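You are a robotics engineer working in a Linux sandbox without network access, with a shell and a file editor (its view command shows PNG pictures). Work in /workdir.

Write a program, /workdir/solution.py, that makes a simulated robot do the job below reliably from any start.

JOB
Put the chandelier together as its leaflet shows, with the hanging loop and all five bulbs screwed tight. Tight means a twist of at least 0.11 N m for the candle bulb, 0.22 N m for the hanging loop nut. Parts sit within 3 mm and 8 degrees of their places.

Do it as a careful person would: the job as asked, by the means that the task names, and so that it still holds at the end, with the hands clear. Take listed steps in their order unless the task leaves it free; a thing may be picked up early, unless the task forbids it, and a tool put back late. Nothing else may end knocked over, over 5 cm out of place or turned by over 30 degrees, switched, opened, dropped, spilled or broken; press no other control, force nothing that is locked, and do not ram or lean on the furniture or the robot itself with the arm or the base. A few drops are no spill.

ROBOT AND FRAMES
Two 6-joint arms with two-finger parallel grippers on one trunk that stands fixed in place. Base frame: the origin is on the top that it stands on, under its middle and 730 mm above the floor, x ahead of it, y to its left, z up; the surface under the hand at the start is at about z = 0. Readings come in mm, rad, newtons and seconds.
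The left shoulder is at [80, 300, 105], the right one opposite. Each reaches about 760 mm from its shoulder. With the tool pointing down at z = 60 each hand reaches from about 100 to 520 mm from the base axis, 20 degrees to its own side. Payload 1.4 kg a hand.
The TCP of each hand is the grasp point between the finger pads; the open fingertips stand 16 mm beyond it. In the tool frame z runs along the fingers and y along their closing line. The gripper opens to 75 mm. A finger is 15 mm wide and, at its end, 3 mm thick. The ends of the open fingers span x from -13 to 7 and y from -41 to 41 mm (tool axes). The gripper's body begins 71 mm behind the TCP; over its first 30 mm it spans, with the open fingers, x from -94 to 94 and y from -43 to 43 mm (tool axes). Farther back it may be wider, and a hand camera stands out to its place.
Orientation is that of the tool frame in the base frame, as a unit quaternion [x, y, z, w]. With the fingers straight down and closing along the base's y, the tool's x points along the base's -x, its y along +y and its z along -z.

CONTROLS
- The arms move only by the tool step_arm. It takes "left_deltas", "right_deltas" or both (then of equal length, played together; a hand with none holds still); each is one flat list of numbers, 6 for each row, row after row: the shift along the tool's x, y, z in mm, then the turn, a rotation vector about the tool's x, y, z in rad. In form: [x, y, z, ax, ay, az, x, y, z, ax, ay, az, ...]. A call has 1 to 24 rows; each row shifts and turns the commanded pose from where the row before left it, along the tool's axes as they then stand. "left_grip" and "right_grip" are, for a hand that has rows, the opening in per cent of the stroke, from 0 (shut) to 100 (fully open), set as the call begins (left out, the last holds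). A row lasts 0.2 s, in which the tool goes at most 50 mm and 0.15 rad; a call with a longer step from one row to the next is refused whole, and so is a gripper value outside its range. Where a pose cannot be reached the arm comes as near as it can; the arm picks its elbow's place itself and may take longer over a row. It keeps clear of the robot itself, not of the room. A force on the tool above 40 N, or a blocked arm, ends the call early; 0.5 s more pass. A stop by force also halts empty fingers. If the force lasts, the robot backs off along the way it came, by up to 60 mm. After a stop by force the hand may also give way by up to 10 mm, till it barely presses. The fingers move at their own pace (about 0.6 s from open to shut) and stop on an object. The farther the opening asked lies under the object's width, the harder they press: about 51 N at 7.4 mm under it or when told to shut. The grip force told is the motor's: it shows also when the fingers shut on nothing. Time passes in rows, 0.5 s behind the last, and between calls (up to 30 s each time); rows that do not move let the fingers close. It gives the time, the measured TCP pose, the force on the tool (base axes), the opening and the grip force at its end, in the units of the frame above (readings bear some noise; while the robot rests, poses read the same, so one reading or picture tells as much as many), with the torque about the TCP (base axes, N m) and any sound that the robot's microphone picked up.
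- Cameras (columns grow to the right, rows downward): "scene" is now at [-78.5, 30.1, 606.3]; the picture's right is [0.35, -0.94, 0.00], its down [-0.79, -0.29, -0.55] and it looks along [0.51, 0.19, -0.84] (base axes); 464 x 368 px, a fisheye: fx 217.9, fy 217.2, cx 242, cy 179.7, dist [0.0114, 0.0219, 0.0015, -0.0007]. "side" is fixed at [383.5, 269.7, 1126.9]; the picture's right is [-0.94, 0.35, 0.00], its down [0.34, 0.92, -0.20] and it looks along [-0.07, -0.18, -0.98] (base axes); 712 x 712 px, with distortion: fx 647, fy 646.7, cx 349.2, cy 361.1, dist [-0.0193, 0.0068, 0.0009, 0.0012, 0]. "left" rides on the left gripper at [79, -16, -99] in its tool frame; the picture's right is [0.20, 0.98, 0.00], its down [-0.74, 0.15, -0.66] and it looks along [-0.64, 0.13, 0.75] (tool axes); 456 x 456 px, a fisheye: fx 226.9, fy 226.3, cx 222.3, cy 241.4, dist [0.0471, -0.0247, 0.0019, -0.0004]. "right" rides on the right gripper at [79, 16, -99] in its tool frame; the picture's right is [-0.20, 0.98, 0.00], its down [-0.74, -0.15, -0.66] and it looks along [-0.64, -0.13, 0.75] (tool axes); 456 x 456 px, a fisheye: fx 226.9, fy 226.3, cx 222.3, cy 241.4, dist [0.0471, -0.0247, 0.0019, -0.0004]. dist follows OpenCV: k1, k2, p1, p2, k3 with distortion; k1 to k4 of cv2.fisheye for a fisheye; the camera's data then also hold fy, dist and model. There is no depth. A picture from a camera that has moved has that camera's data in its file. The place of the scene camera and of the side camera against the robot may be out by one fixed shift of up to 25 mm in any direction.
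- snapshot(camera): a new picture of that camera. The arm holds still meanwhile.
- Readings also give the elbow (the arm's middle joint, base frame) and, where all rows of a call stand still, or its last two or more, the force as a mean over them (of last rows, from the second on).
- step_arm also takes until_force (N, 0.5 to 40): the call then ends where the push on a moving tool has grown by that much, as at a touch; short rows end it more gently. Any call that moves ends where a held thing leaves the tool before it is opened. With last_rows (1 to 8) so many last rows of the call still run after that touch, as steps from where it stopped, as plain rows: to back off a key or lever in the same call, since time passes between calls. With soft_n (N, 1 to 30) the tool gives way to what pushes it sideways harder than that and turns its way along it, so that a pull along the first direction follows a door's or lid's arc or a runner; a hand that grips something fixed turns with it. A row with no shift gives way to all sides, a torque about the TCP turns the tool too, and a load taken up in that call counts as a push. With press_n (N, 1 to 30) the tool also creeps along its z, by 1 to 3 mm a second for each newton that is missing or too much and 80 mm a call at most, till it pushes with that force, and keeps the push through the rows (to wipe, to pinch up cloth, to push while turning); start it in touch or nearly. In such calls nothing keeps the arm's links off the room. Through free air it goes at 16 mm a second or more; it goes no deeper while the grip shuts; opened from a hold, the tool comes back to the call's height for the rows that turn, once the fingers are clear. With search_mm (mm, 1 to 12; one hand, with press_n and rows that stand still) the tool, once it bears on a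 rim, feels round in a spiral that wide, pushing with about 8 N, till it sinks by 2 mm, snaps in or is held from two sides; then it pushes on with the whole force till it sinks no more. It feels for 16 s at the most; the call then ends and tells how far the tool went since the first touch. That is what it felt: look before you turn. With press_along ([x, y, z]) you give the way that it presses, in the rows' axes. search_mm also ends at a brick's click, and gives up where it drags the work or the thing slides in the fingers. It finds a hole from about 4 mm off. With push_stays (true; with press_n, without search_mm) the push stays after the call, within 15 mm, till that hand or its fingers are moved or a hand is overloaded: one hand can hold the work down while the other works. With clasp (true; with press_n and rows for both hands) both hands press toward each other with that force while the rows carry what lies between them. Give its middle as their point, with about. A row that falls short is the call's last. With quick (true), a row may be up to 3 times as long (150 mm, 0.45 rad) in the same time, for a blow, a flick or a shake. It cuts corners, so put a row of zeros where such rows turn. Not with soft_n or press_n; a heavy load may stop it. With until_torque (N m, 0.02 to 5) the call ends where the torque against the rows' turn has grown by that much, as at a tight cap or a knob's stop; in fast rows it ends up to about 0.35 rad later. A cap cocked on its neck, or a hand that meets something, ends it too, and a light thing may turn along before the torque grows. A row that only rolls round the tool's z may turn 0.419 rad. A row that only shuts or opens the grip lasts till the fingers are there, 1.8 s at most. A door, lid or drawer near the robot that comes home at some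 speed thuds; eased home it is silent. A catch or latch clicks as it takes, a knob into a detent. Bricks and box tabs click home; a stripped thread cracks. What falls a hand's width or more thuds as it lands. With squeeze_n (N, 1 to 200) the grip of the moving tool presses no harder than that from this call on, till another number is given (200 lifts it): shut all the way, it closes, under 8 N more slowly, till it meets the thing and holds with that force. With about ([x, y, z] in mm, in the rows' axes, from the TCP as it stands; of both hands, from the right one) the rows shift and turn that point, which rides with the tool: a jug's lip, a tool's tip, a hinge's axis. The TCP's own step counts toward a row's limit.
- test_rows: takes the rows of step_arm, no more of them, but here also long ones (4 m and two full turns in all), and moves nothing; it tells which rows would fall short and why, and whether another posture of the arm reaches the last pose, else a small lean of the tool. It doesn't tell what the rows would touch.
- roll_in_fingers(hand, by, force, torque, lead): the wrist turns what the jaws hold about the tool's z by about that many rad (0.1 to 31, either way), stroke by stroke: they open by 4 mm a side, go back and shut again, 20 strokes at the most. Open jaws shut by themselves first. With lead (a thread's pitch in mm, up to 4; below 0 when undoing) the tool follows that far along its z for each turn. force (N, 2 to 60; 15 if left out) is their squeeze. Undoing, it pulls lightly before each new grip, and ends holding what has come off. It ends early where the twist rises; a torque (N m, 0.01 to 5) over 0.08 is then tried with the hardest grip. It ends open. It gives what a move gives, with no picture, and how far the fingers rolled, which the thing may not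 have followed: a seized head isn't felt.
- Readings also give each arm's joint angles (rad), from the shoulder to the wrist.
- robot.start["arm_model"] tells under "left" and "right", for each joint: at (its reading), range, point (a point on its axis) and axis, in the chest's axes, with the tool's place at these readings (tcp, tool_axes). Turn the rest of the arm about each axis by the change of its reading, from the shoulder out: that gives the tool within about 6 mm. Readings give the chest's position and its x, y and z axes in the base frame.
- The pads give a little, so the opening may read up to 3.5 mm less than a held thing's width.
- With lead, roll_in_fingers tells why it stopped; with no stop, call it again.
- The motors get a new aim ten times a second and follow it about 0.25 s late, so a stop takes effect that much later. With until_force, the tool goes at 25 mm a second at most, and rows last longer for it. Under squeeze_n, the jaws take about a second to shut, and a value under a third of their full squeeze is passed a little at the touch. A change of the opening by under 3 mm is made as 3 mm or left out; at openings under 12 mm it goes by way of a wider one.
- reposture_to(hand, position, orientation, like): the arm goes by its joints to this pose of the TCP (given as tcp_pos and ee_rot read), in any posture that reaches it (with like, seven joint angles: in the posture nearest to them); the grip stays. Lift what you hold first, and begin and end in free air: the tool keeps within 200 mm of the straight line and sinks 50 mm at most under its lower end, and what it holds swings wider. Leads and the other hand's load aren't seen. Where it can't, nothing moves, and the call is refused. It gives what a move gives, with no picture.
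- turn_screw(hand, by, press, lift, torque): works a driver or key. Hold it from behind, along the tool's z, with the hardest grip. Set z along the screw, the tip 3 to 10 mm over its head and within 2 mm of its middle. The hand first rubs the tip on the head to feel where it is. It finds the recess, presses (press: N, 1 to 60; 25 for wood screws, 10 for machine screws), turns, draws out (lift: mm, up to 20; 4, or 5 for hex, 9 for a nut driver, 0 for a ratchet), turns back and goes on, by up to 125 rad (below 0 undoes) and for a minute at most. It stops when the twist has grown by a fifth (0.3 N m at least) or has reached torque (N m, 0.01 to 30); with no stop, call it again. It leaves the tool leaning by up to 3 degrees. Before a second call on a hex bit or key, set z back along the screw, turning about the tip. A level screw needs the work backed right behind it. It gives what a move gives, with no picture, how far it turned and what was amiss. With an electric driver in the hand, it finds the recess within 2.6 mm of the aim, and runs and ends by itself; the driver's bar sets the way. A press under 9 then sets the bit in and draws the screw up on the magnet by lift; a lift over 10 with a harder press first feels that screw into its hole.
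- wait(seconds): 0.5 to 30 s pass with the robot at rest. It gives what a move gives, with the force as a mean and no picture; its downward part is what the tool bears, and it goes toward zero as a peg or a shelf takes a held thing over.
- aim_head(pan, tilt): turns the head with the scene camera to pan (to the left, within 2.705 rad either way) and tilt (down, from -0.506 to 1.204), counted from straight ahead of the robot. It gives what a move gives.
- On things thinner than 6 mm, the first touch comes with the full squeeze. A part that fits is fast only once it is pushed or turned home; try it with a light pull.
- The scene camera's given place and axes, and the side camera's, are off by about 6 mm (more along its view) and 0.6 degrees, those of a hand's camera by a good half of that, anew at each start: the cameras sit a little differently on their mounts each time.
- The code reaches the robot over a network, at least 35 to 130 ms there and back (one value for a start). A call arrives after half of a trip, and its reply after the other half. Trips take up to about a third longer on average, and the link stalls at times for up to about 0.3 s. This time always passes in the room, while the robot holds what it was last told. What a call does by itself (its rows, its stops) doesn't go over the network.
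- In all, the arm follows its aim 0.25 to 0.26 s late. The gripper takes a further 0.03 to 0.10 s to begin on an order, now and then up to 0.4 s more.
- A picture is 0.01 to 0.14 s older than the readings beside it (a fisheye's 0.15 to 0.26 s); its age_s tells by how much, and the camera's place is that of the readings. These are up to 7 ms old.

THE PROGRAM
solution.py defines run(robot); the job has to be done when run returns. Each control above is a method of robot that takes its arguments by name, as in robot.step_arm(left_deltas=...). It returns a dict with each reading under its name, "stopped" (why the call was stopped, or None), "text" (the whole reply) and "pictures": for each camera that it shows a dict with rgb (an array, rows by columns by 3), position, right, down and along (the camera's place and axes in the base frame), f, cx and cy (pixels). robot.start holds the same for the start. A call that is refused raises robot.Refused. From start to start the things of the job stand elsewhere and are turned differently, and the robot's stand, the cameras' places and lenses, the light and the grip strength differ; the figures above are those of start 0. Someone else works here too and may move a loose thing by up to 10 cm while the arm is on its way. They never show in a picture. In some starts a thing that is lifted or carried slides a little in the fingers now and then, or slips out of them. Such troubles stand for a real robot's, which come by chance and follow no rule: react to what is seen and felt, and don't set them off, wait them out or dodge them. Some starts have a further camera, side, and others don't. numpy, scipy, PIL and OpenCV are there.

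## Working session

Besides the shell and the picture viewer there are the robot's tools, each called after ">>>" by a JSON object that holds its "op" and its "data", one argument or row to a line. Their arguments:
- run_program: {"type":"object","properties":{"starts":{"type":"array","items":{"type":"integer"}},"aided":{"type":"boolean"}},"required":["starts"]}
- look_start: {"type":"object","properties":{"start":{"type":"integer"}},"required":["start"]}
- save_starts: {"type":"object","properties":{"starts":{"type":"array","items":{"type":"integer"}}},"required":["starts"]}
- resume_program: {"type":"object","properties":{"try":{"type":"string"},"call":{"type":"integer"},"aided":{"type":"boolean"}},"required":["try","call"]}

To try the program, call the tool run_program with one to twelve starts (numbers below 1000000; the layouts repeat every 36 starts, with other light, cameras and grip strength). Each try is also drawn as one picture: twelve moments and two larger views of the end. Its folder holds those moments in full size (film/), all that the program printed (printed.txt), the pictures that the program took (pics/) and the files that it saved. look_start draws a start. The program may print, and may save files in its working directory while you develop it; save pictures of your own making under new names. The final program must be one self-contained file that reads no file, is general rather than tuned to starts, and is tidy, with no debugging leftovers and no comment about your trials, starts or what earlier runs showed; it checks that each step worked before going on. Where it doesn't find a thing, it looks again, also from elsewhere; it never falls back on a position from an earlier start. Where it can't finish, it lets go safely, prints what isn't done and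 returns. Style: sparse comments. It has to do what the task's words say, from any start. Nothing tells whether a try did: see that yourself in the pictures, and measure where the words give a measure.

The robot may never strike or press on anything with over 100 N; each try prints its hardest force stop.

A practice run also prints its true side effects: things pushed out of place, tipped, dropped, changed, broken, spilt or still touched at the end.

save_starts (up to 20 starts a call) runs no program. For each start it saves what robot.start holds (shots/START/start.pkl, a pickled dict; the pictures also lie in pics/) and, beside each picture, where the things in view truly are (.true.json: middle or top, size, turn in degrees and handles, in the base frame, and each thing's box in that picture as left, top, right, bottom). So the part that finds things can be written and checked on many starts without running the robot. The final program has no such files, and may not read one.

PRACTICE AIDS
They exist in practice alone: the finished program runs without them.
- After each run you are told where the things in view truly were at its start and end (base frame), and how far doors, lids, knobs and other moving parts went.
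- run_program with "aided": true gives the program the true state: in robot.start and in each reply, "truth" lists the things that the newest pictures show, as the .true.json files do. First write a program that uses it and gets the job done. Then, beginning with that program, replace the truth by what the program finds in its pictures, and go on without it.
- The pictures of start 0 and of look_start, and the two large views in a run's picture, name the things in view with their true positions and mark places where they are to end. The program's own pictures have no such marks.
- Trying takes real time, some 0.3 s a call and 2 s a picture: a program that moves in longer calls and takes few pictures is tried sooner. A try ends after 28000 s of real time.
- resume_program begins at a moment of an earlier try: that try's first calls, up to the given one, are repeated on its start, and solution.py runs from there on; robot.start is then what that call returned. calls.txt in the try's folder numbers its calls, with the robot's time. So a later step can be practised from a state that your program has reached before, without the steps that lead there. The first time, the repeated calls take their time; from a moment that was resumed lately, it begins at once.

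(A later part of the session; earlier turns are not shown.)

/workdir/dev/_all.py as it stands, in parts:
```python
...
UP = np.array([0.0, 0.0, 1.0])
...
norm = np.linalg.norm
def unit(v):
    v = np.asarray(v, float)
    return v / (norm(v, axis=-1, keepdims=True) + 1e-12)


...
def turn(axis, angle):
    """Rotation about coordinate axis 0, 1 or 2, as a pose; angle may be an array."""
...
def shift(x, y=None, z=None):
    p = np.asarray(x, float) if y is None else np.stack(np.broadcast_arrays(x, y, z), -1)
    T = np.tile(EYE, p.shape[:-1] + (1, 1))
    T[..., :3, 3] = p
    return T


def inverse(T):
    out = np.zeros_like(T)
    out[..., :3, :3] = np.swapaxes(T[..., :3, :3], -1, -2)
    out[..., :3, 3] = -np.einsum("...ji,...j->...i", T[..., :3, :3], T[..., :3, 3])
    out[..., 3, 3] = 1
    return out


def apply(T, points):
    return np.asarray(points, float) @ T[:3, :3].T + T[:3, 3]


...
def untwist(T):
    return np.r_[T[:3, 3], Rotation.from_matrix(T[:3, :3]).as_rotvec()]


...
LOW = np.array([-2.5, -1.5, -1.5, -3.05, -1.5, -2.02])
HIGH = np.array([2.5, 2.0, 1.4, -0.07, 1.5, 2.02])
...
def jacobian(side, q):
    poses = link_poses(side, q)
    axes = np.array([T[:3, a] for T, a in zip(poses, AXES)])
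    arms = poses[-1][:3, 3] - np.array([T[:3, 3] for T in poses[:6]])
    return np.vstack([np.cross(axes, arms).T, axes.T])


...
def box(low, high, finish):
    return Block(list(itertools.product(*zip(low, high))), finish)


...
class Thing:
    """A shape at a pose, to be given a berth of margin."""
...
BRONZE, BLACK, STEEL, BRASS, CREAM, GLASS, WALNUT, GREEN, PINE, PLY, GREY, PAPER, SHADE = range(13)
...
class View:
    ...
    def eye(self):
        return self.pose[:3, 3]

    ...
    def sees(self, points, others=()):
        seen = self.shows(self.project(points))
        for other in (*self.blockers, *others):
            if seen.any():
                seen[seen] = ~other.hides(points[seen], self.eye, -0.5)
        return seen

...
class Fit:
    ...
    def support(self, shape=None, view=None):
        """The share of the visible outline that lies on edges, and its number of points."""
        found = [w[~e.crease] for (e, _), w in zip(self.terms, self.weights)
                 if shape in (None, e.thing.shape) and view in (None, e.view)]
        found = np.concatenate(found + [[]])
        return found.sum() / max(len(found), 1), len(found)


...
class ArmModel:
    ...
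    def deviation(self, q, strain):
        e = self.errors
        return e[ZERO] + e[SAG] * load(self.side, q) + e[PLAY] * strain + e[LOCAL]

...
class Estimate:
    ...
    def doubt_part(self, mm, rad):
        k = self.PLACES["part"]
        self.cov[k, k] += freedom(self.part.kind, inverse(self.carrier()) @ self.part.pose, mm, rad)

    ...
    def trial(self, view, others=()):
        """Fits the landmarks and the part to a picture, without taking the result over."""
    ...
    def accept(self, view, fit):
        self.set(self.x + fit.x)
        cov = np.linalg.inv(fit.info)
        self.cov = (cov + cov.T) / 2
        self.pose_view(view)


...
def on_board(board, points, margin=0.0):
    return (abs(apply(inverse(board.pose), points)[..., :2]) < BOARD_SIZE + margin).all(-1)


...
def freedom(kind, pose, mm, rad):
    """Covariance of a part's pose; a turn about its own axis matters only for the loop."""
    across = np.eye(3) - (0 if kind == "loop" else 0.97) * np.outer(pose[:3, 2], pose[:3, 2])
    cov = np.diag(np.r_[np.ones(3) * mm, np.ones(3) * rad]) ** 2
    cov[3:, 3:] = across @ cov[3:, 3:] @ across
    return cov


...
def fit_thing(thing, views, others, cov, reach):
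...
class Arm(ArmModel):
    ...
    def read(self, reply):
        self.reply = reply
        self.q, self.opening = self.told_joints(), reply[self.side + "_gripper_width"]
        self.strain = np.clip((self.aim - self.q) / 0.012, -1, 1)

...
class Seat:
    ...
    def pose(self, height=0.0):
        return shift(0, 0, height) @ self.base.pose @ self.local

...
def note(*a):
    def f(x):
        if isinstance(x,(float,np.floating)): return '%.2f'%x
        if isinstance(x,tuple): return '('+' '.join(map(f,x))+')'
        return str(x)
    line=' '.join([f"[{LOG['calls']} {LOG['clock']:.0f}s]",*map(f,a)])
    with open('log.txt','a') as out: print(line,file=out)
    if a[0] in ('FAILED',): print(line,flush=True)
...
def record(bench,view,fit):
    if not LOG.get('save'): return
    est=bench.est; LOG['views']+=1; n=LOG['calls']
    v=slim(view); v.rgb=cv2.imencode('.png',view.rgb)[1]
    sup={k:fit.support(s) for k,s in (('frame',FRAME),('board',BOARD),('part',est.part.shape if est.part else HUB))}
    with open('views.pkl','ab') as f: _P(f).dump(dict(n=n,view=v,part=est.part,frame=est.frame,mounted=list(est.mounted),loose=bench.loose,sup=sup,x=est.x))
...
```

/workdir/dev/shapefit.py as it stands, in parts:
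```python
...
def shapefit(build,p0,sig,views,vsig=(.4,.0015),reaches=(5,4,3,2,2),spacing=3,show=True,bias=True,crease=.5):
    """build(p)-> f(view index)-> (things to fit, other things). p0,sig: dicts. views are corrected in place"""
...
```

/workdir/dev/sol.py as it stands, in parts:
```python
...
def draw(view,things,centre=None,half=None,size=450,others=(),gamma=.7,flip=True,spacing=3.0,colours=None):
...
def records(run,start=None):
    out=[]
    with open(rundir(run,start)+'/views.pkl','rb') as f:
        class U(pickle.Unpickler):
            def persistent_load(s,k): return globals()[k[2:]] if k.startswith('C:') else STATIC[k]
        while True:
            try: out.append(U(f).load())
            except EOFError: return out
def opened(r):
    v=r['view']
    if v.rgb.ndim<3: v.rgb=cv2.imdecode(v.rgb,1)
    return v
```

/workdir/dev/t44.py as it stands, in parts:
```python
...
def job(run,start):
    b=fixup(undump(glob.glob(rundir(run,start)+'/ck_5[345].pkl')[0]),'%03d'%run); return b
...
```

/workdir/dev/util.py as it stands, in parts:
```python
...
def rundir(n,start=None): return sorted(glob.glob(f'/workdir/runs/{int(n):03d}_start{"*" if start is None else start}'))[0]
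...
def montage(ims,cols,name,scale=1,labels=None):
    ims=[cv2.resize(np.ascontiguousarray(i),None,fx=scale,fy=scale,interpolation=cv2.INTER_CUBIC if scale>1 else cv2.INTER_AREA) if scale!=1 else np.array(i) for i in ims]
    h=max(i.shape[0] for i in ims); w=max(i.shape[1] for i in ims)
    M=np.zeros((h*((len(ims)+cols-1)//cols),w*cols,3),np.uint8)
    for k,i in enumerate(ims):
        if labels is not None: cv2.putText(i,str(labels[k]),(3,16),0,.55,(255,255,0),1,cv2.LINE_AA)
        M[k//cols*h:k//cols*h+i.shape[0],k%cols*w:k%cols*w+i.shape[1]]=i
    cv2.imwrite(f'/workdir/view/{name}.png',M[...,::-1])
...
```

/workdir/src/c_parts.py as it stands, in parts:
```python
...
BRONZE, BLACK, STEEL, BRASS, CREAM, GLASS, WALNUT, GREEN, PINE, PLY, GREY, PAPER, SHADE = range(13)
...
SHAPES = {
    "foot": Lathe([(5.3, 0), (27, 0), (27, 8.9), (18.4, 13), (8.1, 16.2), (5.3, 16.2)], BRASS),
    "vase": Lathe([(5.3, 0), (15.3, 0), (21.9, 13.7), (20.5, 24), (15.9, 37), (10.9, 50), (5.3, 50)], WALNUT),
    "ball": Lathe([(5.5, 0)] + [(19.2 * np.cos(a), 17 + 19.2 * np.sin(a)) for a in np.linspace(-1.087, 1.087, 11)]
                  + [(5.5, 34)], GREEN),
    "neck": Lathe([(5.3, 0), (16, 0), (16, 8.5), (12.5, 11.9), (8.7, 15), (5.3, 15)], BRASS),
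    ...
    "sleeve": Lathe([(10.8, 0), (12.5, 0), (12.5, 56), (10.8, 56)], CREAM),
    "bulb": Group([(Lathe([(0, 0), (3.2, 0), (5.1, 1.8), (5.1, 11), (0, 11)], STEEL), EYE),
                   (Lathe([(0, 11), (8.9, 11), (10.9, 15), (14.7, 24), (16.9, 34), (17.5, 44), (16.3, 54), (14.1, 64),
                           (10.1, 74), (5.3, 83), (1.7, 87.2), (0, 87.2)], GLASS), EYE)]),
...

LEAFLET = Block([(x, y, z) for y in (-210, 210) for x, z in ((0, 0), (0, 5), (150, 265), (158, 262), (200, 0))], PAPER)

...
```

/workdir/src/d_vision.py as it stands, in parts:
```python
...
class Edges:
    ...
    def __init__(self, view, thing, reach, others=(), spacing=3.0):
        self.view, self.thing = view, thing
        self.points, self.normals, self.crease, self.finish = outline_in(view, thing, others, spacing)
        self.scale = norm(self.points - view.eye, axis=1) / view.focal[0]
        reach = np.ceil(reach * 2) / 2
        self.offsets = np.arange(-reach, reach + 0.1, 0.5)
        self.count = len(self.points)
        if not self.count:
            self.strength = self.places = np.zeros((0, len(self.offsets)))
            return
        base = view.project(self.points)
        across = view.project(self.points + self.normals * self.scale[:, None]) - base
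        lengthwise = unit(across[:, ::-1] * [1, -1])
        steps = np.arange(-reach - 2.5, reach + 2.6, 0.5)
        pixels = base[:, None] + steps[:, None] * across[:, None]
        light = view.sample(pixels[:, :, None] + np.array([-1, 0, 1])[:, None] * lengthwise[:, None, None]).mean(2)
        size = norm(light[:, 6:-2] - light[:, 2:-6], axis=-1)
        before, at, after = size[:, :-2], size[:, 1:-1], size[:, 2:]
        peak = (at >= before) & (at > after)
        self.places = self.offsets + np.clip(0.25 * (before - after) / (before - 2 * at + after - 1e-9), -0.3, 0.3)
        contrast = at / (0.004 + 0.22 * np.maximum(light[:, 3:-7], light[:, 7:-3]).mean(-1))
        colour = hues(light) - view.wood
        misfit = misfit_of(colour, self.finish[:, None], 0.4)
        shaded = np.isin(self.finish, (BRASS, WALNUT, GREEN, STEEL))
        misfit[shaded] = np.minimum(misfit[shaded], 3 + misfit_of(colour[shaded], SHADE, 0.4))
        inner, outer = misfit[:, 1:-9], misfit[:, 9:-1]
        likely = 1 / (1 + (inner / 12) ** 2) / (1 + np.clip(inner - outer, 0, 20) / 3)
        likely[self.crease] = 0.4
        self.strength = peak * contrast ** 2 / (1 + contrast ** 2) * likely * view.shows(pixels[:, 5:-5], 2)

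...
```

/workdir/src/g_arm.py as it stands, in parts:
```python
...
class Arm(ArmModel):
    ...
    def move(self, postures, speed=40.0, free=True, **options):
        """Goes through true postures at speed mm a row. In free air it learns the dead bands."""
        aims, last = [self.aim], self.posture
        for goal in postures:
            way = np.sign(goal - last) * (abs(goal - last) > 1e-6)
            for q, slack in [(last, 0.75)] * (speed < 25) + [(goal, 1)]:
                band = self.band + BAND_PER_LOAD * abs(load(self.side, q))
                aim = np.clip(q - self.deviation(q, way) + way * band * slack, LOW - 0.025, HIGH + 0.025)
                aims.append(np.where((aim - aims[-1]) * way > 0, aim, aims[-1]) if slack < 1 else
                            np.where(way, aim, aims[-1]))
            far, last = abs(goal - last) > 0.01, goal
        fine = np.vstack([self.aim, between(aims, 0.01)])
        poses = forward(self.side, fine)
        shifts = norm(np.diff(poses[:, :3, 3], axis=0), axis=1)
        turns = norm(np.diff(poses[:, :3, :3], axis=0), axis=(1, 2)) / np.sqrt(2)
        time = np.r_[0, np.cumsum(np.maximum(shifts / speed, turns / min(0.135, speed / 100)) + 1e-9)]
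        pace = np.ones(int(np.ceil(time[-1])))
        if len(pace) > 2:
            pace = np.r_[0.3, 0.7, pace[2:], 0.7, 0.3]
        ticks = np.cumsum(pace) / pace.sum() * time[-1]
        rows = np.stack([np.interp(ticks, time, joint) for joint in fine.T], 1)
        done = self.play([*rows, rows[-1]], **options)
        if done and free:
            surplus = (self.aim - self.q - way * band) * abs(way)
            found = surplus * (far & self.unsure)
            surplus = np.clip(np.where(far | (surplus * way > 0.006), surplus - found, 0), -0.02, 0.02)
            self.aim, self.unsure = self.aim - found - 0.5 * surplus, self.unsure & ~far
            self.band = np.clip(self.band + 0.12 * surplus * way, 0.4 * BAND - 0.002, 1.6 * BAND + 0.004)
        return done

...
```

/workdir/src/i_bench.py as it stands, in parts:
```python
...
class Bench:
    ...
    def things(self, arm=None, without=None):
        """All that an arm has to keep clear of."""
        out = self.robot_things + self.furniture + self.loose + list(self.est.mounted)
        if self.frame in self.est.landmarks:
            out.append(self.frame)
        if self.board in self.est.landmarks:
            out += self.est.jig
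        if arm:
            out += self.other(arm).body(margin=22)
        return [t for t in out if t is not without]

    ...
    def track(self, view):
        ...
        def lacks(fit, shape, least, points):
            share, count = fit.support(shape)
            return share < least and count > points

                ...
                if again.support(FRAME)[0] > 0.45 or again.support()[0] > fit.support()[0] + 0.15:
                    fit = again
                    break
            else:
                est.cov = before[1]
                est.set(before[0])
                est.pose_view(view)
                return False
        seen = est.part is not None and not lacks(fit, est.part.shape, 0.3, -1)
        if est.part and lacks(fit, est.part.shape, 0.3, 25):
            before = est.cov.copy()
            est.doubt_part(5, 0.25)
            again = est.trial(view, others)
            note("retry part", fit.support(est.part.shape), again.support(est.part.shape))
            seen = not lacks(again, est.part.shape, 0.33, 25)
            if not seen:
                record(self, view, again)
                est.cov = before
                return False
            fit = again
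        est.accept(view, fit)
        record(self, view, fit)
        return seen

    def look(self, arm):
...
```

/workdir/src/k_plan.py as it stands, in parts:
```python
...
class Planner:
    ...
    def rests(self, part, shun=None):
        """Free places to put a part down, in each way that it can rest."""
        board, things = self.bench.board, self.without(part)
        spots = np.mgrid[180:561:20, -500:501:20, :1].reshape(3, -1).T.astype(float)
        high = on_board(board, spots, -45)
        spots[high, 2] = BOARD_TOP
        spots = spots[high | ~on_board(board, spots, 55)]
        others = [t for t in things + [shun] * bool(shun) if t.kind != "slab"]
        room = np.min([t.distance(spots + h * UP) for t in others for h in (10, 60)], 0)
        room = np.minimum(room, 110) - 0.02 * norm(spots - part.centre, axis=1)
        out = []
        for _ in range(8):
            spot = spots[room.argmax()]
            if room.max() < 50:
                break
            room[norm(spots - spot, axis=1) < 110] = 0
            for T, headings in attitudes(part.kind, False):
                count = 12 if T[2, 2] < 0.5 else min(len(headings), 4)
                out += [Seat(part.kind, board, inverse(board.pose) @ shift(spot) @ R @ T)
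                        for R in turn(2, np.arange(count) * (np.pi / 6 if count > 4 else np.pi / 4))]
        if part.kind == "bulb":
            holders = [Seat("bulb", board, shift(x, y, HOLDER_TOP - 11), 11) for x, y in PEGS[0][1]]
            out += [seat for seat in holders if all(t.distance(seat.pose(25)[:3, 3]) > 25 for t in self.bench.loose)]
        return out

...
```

View /workdir/view/a.png

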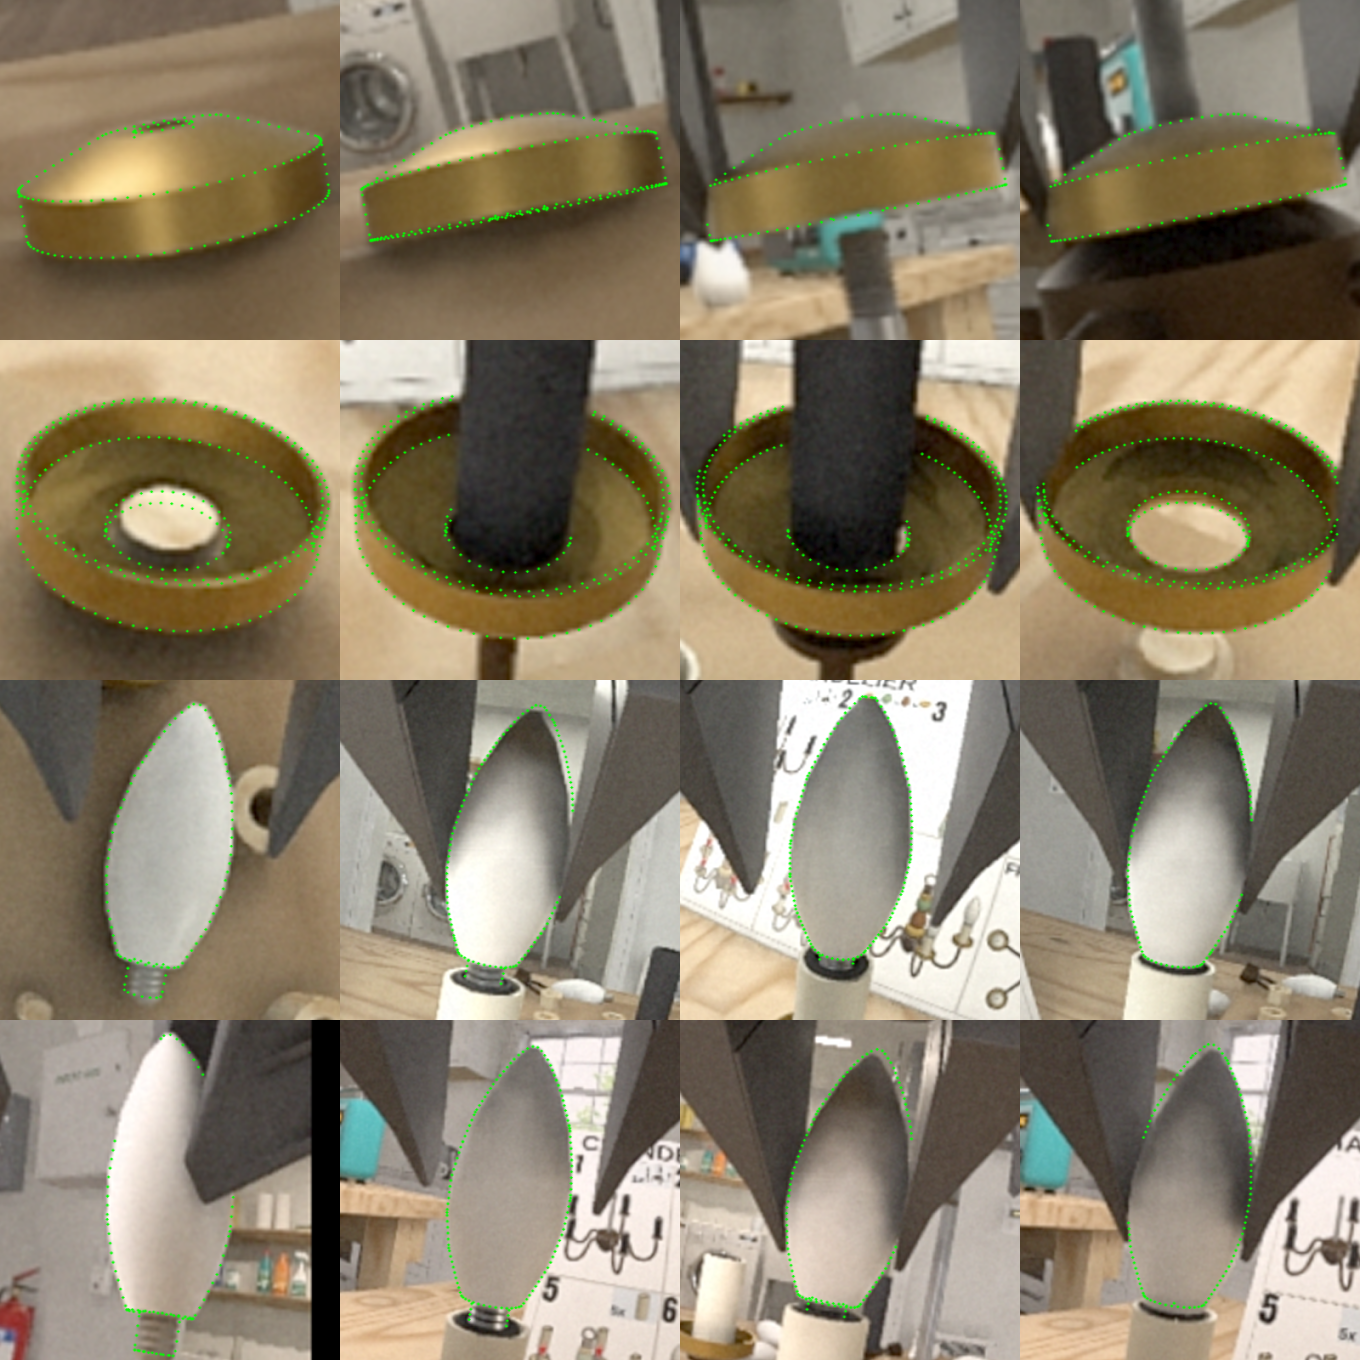

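```bash
cd /workdir; python3 - <<'E'
s=open('src/d_vision.py').read()
s=s.replace("shaded = np.isin(self.finish, (BRASS, WALNUT, GREEN, STEEL))","shaded = np.isin(self.finish, (BRASS, WALNUT, GREEN, STEEL, GLASS, CREAM))")
open('src/d_vision.py','w').write(s)
s=open('src/c_parts.py').read()
s=s.replace("(5.3, 0), (27, 0), (27, 8.9), (18.4, 13), (8.1, 16.2), (5.3, 16.2)]","(5.3, 0), (27, 0), (27, 9), (11, 16), (5.3, 16)]")
s=s.replace("(5.3, 0), (15.3, 0), (21.9, 13.7), (20.5, 24), (15.9, 37), (10.9, 50), (5.3, 50)]","(5.3, 0), (12.4, 0), (19.6, 5.9), (22, 15), (20.2, 25), (16.2, 36), (10.9, 50), (5.3, 50)]")
s=s.replace("(0, 0), (3.2, 0), (5.1, 1.8), (5.1, 11), (0, 11)","(0, -1), (2, -1), (5.4, 1), (5.4, 11), (0, 11)").replace("(0, 11), (8.9, 11), (10.9, 15), (14.7, 24)","(0, 11), (9.1, 11), (11, 15), (14.7, 24)")
open('src/c_parts.py','w').write(s)
E
cat > dev/t48.py <<'E'
from t44 import *
for s in range(2,14):
    b=job(19,s); P=apply(inverse(b.board.pose),np.array([p.centre for p in b.loose])); L=untwist(inverse(b.board.pose)@b.furniture[0].pose)
    print(s,'frame',b.est.x[72:75],'board',b.est.x[75:78],'parts x %.0f..%.0f y %.0f..%.0f'%(P[:,0].min(),P[:,0].max(),P[:,1].min(),P[:,1].max()),'leaflet',L[[0,1,5]])
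E
python3 dev/t48.py; ls shots/8/pics shots/13/pics shots/7/pics | grep png
```

```text
2 frame [388.8   89.36  -0.01] board [369.64  89.51  -0.  ] parts x -219..227 y -456..460 leaflet [215.93  51.39   0.1 ]
3 frame [371.94  88.86   1.23] board [352.43  89.4   -0.02] parts x -244..209 y -459..470 leaflet [288.16  11.5    0.03]
4 frame [387.32  68.53   0.63] board [379.94 102.28   0.04] parts x -235..209 y -471..412 leaflet [277.45  11.87  -0.08]
5 frame [377.17 111.82   1.26] board [357.74 111.93   0.  ] parts x -185..196 y -470..383 leaflet [226.01  14.11   0.14]
6 frame [423.03 -16.8   -0.03] board [404.03 -16.    -0.02] parts x -252..209 y -522..462 leaflet [216.1    2.01   0.01]
7 frame [374.74  98.2    0.02] board [355.37  97.84   0.02] parts x -212..201 y -453..375 leaflet [321.16  48.57  -0.14]
8 frame [ 395.68 -111.98    1.23] board [ 357.5  -107.7    -0.03] parts x -229..208 y -473..386 leaflet [306.31   1.65   0.34]
9 frame [384.99  99.41   0.02] board [365.58  98.94   0.03] parts x -220..251 y -471..441 leaflet [438.58   7.75  -0.02]
10 frame [375.73  41.05   0.03] board [356.35  40.56   0.03] parts x -192..254 y -459..433 leaflet [255.26   7.68  -0.2 ]
11 frame [319.78   6.65   0.69] board [365.44  -3.24   0.02] parts x -211..211 y -482..375 leaflet [448.07  35.98  -0.06]
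12 frame [392.34  91.77   1.26] board [372.87  91.58   0.01] parts x -223..217 y -482..379 leaflet [408.12   6.24   0.01]
13 frame [383.24 -92.45   0.01] board [364.05 -92.36   0.01] parts x -231..217 y -479..375 leaflet [263.46  31.49   0.14]
000_left.png
000_right.png
000_scene.png
000_side.png
000_left.png
000_right.png
000_scene.png
000_side.png
000_left.png
000_right.png
000_scene.png
000_side.png
```

```bash
cd /workdir; cat > dev/t49.py <<'E'
from t44 import *
ims=[];lab=[]
for s in (8,13,6):
    b=job(19,s); R=records(19,s); n=R[-1]['n']; R=[r for r in R if r['n']==n]
    T=Thing(box((-120,540,130),(900,1200,170),PINE),b.board.pose)
    c=apply(b.board.pose,(-60,540,150))
    V=[opened(r) for r in R]; V=[v for v in V if v.sees(np.array([c,c+[200,0,0]])).all()]
    V.sort(key=lambda v:norm(v.eye-c))
    for v in V[:2]+V[-1:]:
        v.blockers=[]; ims.append(draw(v,[T],None,None,456,gamma=.8)); lab.append('%d %s'%(s,v.eye.round()))
montage(ims,3,'a',labels=lab)
E
python3 dev/t49.py
```

```text
(no output)
```

View /workdir/view/a.png

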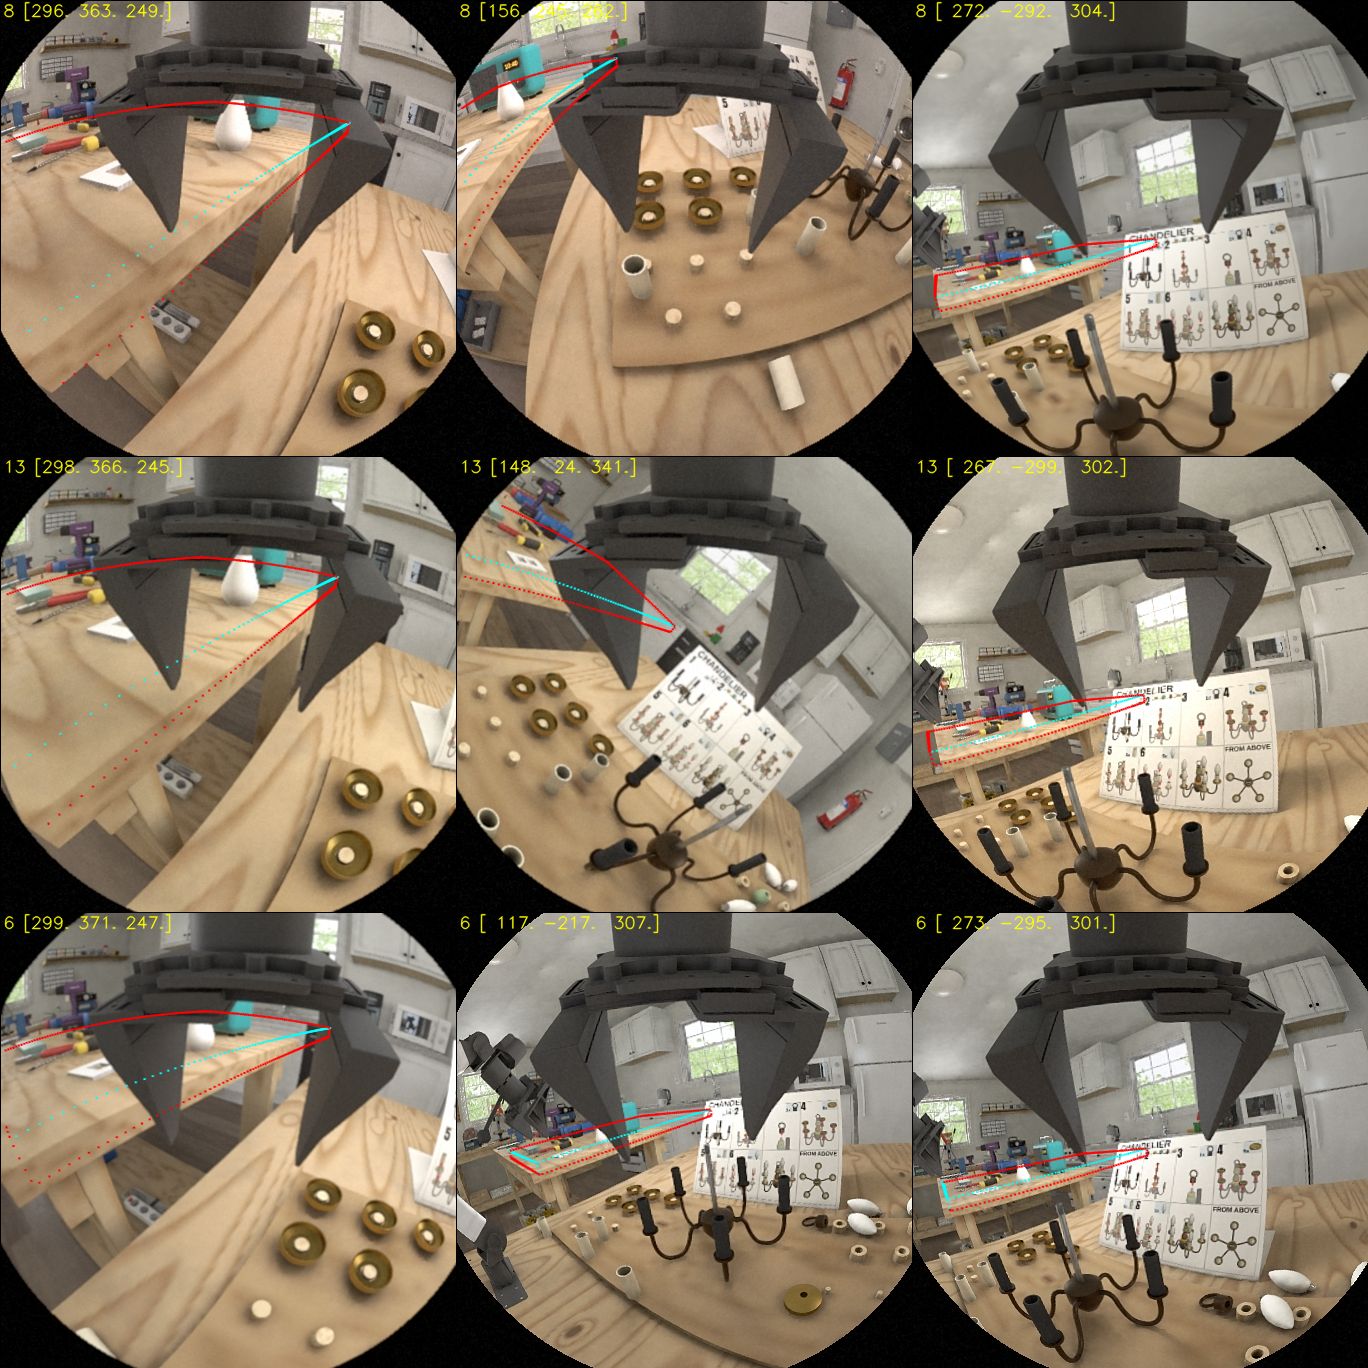

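```bash
cd /workdir; cat > dev/t49.py <<'E'
from t44 import *
from shapefit import shapefit
import copy
ims=[];lab=[]
for s in (8,13,6,11,10,7):
    b=job(19,s); R=records(19,s); n=R[-1]['n']; R=[r for r in R if r['n']==n]
    mk=lambda p:Thing(box((p['x'],p['y'],p['z0']),(700,1200,p['z1']),PINE),b.board.pose@turn(2,p['a']))
    c=apply(b.board.pose,(100,540,150))
    V=[copy.copy(opened(r)) for r in R]; V=[v for v in V if v.sees(np.array([c,c+[200,0,0]])).any()]
    V.sort(key=lambda v:norm(v.eye-c))
    p=shapefit(lambda p:(lambda i:([mk(p)],[])),dict(x=-130,y=540,z0=100,z1=140,a=0),{'*':20,'a':.03},V,vsig=(.5,.002),reaches=(14,10,7,5,3),bias=False,show=False,crease=2)
    print(s,len(V),{k:round(v,2) for k,v in p.items()})
    for v in V[:1]+V[3:4]:
        ims.append(draw(v,[mk(p)],None,None,400,gamma=.8)); lab.append('%d %s'%(s,v.eye.round()))
montage(ims,4,'a',labels=lab)
E
python3 dev/t49.py
```

```text
8 13 {'x': np.float64(-92.79), 'y': np.float64(550.61), 'z0': np.float64(107.99), 'z1': np.float64(120.5), 'a': np.float64(0.05)}
13 11 {'x': np.float64(-132.01), 'y': np.float64(541.24), 'z0': np.float64(104.15), 'z1': np.float64(137.75), 'a': np.float64(-0.02)}
6 10 {'x': np.float64(-129.35), 'y': np.float64(562.36), 'z0': np.float64(104.73), 'z1': np.float64(137.57), 'a': np.float64(0.02)}
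11 10 {'x': np.float64(-99.15), 'y': np.float64(564.88), 'z0': np.float64(102.25), 'z1': np.float64(135.59), 'a': np.float64(0.0)}
10 11 {'x': np.float64(-114.57), 'y': np.float64(564.95), 'z0': np.float64(102.8), 'z1': np.float64(135.86), 'a': np.float64(-0.01)}
7 8 {'x': np.float64(-91.95), 'y': np.float64(585.51), 'z0': np.float64(94.12), 'z1': np.float64(128.9), 'a': np.float64(0.01)}
```

View /workdir/view/a.png

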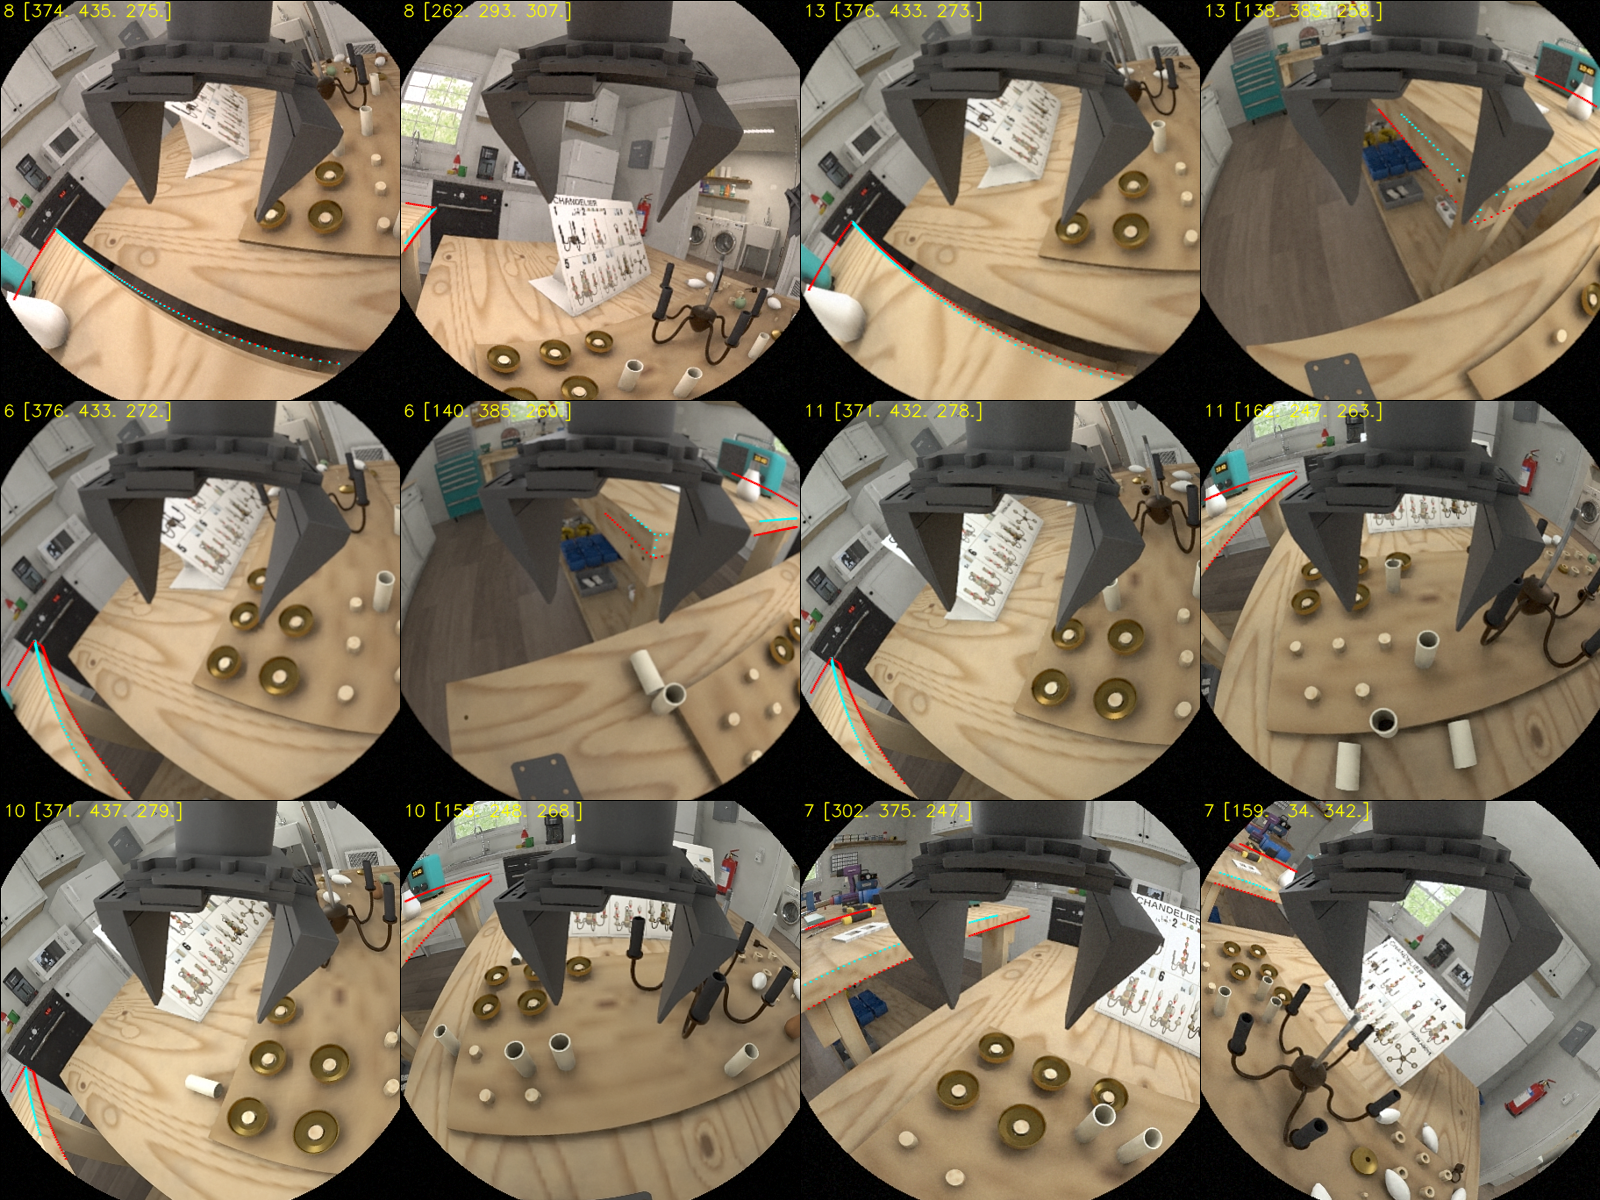

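```bash
cd /workdir; sed -n 69,110p runs/020_start3/printed.txt | cut -c1-160; grep -n "stroke\|regrip\|width" runs/020_start8/printed.txt | tail -32 | cut -c1-170
```

```text
[202 238s] retry part (0.27 59) (0.52 58)
[203 238s] retry part (0.28 90) (0.41 84)
[203 238s] enter [-2.96 -3.72 -2.06] [-70.87  41.27] [372.76  88.9    1.24]
[205 242s] retry part (0.29 55) (0.53 53)
[206 242s] enter [ 2.76  5.65 -1.2 ] [ 70.39 -32.18] [372.76  88.9    1.24]
[208 244s] retry part (0.18 60) (0.52 58)
[209 244s] enter [ 2.39  3.35 -2.53] [11.27  1.77] [372.76  88.9    1.24]
[211 246s] retry part (0.21 61) (0.54 56)
[212 246s] enter [ 0.64 -0.29 -0.24] [-12.77 -12.  ] [372.76  88.89   1.24]
[215 248s] enter [-0.31  0.2  -5.72] [-14.69   9.33] [372.76  88.9    1.24]
vase: it doesn't go in
[216 249s] TROUBLE it doesn't go in
vase: it is held the wrong way
[217 251s] TROUBLE it is held the wrong way
[217 251s] FAILED 1 vase
[218 252s] put on 1.84 release 0.00
[221 259s] retry part (0.30 86) (0.38 84)
[225 265s] put down [ 0.28 -0.36  0.61 -0.01  0.    0.  ]
[228 272s] checkpoint END cpu 58
269:[425 496s] stroke True 91/92 height 6.62 dragged -0.00 False [1.02 1.45] [ 395.69 -111.01    1.23] [-0.35, 0.25, 0.14] 33.30
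270:[425 496s] regrip left [130.  55. 315.]
285:[438 517s] width 33.40
287:[440 522s] stroke True 127/128 height 6.13 dragged 0.06 True [0.36 1.26] [ 397.22 -110.02    1.22] [0.17, 0.26, 0.09] 33.40
288:[440 522s] regrip left [135.  55. 320.]
298:[447 534s] width 32.50
301:[449 536s] stroke True 14/14 height 6.04 dragged -0.00 False [0.36 1.26] [ 397.22 -110.02    1.22] [-0.14, -0.06, 0.09] 32.50
302:[449 536s] regrip left [135.  55. 320.]
318:[460 549s] width 33.00
321:[462 554s] stroke True 131/133 height 5.79 dragged 2.64 True [-0.29 -0.52] [ 402.44 -100.15    1.18] [0.07, 0.02, 0.14] 33.00
322:[462 554s] regrip left [130.  55. 320.]
332:[469 567s] width 33.70
334:[471 573s] stroke True 127/128 height 4.77 dragged 2.47 True [-0.53 -0.78] [407.56 -92.71   1.14] [0.07, -0.01, 0.11] 33.30
335:[471 573s] regrip left [130.  55. 325.]
348:[480 586s] width 33.10
350:[482 592s] stroke True 127/128 height 3.91 dragged 0.96 True [-0.31 -0.87] [408.65 -90.17   1.12] [0.09, 0.24, 0.1] 33.10
351:[482 592s] regrip left [125.  50. 325.]
364:[491 605s] width 33.40
366:[493 610s] stroke True 122/124 height 3.12 dragged -0.21 True [-0.31 -0.94] [409.18 -89.91   1.12] [0.12, 0.28, 0.11] 33.40
367:[493 610s] regrip left [125.  50. 325.]
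383:[504 626s] width 33.10
385:[506 631s] stroke True 127/128 height 2.45 dragged 0.60 True [-0.57 -0.95] [410.75 -86.66   1.11] [0.09, -0.02, 0.09] 33.10
386:[506 631s] regrip left [125.  50. 325.]
402:[517 646s] width 33.30
405:[519 652s] stroke True 126/128 height 1.73 dragged 0.93 True [-0.7  -2.09] [412.96 -83.17   1.1 ] [0.2, 0.46, 0.23] 33.30
406:[519 652s] regrip left [125.  50. 325.]
416:[526 664s] width 33.10
418:[528 669s] stroke True 125/124 height 0.81 dragged -2.12 True [-0.28 -2.09] [414.71 -76.24   1.14] [0.03, 0.06, 0.49] 25.40
419:[528 669s] regrip left [125.  50. 325.]
432:[537 682s] width 33.10
437:[539 686s] stroke False 1/17 height 0.81 dragged -0.00 False [-0.28 -2.09] [414.71 -76.24   1.14] [0.03, 0.09, 0.18] 33.10
442:[541 689s] stroke False 1/7 height 0.80 dragged -0.00 False [-0.28 -2.09] [414.71 -76.24   1.14] [-0.15, -0.38, -0.2] 33.00
```

```bash
cd /workdir; python3 - <<'E'
def sub(f,a,b,n=1):
    s=open('src/'+f).read(); assert s.count(a)>=1,(f,a); open('src/'+f,'w').write(s.replace(a,b) if n==0 else s.replace(a,b,n))
sub('g_arm.py','''        aims, last = [self.aim], self.posture
''','''        aims, last, lag = [self.aim], self.posture, (self.aim - self.q) * (speed < 25)
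''')
sub('g_arm.py','''                aim = np.clip(q - self.deviation(q, way) + way * band * slack, LOW - 0.025, HIGH + 0.025)
''','''                lead = np.clip(lag * way, band, band + 0.008) * slack
                aim = np.clip(q - self.deviation(q, way) + way * lead, LOW - 0.025, HIGH + 0.025)
''')
sub('g_arm.py','''            far, last = abs(goal - last) > 0.01, goal
''','''            far, last = abs(goal - last) > 0.01, goal
            lag = lag * ~far
''')
sub('c_parts.py','''LEAFLET =''','''# A higher bench with things on it stands beyond the board's left end.
NEIGHBOUR = [box((-150, 538, 0), (700, 900, 145), PINE), box((-150, 630, 0), (700, 900, 380), PINE)]
LEAFLET =''')
sub('i_bench.py','''        if self.frame in self.est.landmarks:
            out.append(self.frame)
        if self.board in self.est.landmarks:
            out += self.est.jig
''','''        if self.board in self.est.landmarks:
            out += [self.frame, *self.est.jig, *(Thing(shape, self.board.pose) for shape in NEIGHBOUR)]
        elif self.est.landmarks:
            out += [self.frame, *(Thing(shape, shift(self.frame.pose[:3, 3] - (25, 40, 0))) for shape in NEIGHBOUR)]
''')
sub('k_plan.py','''        spots = spots[high | ~on_board(board, spots, 55)]
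''','''        spots = spots[high | ~on_board(board, spots, 55) & on_board(board, spots, (200, 0))]
''')
sub('i_bench.py','''        seen = est.part is not None and not lacks(fit, est.part.shape, 0.3, -1)
        if est.part and lacks(fit, est.part.shape, 0.3, 25):
            before = est.cov.copy()
            est.doubt_part(5, 0.25)
            again = est.trial(view, others)
            note("retry part", fit.support(est.part.shape), again.support(est.part.shape))
            seen = not lacks(again, est.part.shape, 0.33, 25)
            if not seen:
                record(self, view, again)
                est.cov = before
                return False
            fit = again
        est.accept(view, fit)
        record(self, view, fit)
        return seen
''','''        if est.part and est.holder != "frame" and lacks(fit, est.part.shape, 0.28, 25):
            before = est.cov.copy()
            est.doubt_part(5, 0.25)
            again = est.trial(view, others)
            note("retry part", fit.support(est.part.shape), again.support(est.part.shape))
            if lacks(again, est.part.shape, max(fit.support(est.part.shape)[0] + 0.13, 0.3), 25):
                est.cov = before
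            else:
                fit = again
        est.accept(view, fit)
        record(self, view, fit)
        return est.part is not None and not lacks(fit, est.part.shape, 0.22, -1)
''')
E
cat > dev/t50.py <<'E'
from rep import *
import copy
# support of parts at the recorded pose under the present edge model, and of the same part displaced
for run,start in ((20,3),(20,7),(20,8)):
    S={}
    for r in records(run,start):
        p=r['part']
        if not p: continue
        v=opened(r); o=[r['frame']]+r['mounted']+r['loose']; o=[t for t in o if t is not p]; out=[]
        for d in (0,45):
            t=Thing(SHAPES[p.kind],shift(d*unit(np.cross(UP,p.centre-v.eye))+[0,0,d*0])@p.pose,p.kind)
            f=fit_thing(t,[v],o,freedom(p.kind,t.pose,*((.7,.02) if d==0 else (4,.2))),2.5 if d==0 else 9); out.append(f.support())
        S.setdefault(p.kind,[]).append((r['sup']['part'][0],out[0][0],out[1][0] if out[1][1]>25 else np.nan))
    for k,x in S.items(): print(start,k,len(x),'old',np.percentile(np.array(x)[:,0],[0,10,50]),'new',np.percentile(np.array(x)[:,1],[0,10,50]),'false',np.nanpercentile(np.array(x)[:,2],[50,90,100]))
E
python3 dev/t50.py
```

```text
3 foot 29 old [0.36 0.38 0.49] new [0.33 0.4  0.53] false [0.19 0.26 0.34]
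3 vase 67 old [0.3  0.34 0.39] new [0.32 0.51 0.61] false [0.06 0.15 0.22]
7 cup 62 old [0.37 0.45 0.54] new [0.38 0.47 0.55] false [0.13 0.27 0.43]
7 sleeve 142 old [0.35 0.52 0.59] new [0.42 0.59 0.65] false [0.16 0.24 0.37]
7 bulb 76 old [0.18 0.31 0.37] new [0.15 0.41 0.51] false [0.18 0.28 0.33]
8 cup 107 old [0.31 0.44 0.46] new [0.37 0.46 0.48] false [0.17 0.29 0.31]
8 sleeve 69 old [0.35 0.49 0.6 ] new [0.49 0.59 0.68] false [0.14 0.26 0.32]
8 bulb 70 old [0.16 0.2  0.32] new [0.11 0.13 0.39] false [0.22 0.27 0.3 ]
```

```bash
cd /workdir; sed -i 's/lacks(fit, est.part.shape, 0.28, 25)/lacks(fit, est.part.shape, 0.3, 25)/; s/+ 0.13, 0.3), 25)/+ 0.13, 0.36), 25)/; s/not lacks(fit, est.part.shape, 0.22, -1)/not lacks(fit, est.part.shape, 0.27, -1)/' src/i_bench.py; sed -n 1,24p runs/020_start7/texts.txt | cut -c1-200; cat > dev/t51.py <<'E'
from sol import *
import re
D=[]
for s in (7,8,3,5):
    d=rundir(20,s); T={}
    for blk in re.split(r'\n(?=\d+ step_arm)',open(d+'/texts.txt').read()):
        T[int(blk.split()[0])]=blk
    for l in open(d+'/moves.txt'):
        p=l.split('|'); n=int(p[0].split()[0]); side={'l':'left','r':'right'}[p[0].split()[1]]
        q,lag=np.array(p[1].split()[1:7],float),np.array(p[4].split()[1:7],float)
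        g=lambda k:np.array(eval(re.search(side+'_'+k+r': (\[.*?\])',T[n]).group(1)))
        J=jacobian(side,q); D.append(np.r_[lag/1000,J[:3].T@g('ft_force')/1000+J[3:].T@g('moment')])
D=np.array(D)
for j in range(6):
    k=abs(D[:,j])<.06; c=np.polyfit(D[k,j],D[k,6+j],1); print(j,c,(D[k,6+j]-np.polyval(c,D[k,j])).std(),D[k,6+j].std())
E
python3 dev/t51.py
```

```text
1 step_arm {} clock: 3.4
left_tcp_pos: [277.3, 359.6, 281.1]
left_ee_rot: [-0.119, 0.925, 0.056, 0.356]
left_ft_force: [2.9, -1.3, 6.1]
left_moment: [-0.11, 0.12, -0.01]
left_gripper_width: 74.9
left_grasp_force: 0.0
left_joint angles: [-0.251, -0.496, 0.0, 1.665, 1.236, 1.592, -0.003]
left_elbow: [-42.1, 274.1, 337.1]
right_tcp_pos: [399.8, -292.3, 122.3]
right_ee_rot: [-0.006, 1.0, 0.012, -0.003]
right_ft_force: [0.1, -0.2, -1.2]
right_moment: [0.0, 0.0, -0.01]
right_gripper_width: 74.9
right_grasp_force: 0.1
right_joint angles: [0.012, 0.447, 0.0, 1.288, 1.412, 1.548, 0.0]
right_elbow: [194.0, -298.1, 342.9]
left joints allow a turn about the tool's z of: [2.269, -2.269]
chest position: [-0.0, 0.1, 104.9]
chest axes: [[1.0, 0.0, 0.0], [0.0, 1.0, 0.0], [0.0, 0.0, 1.0]]
head pan, tilt: [-0.052, 0.89]
2 step_arm {} clock: 6.0
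left_tcp_pos: [277.6, 359.8, 281.3]
left_ee_rot: [-0.119, 0.925, 0.056, 0.356]
0 [-54.19  -0.03] 0.696632065043032 0.8025554557078144
1 [17.03 -0.03] 1.089486045116462 1.1637289888829074
2 [-106.76    0.28] 1.1778446125846456 2.2647296357643243
3 [40.72  0.04] 1.5425856964030253 1.778299651941228
4 [ 0.75 -0.03] 0.2294961432310504 0.22986863294730944
5 [-8.25 -0.  ] 0.1714634561931623 0.21259519664745494
```

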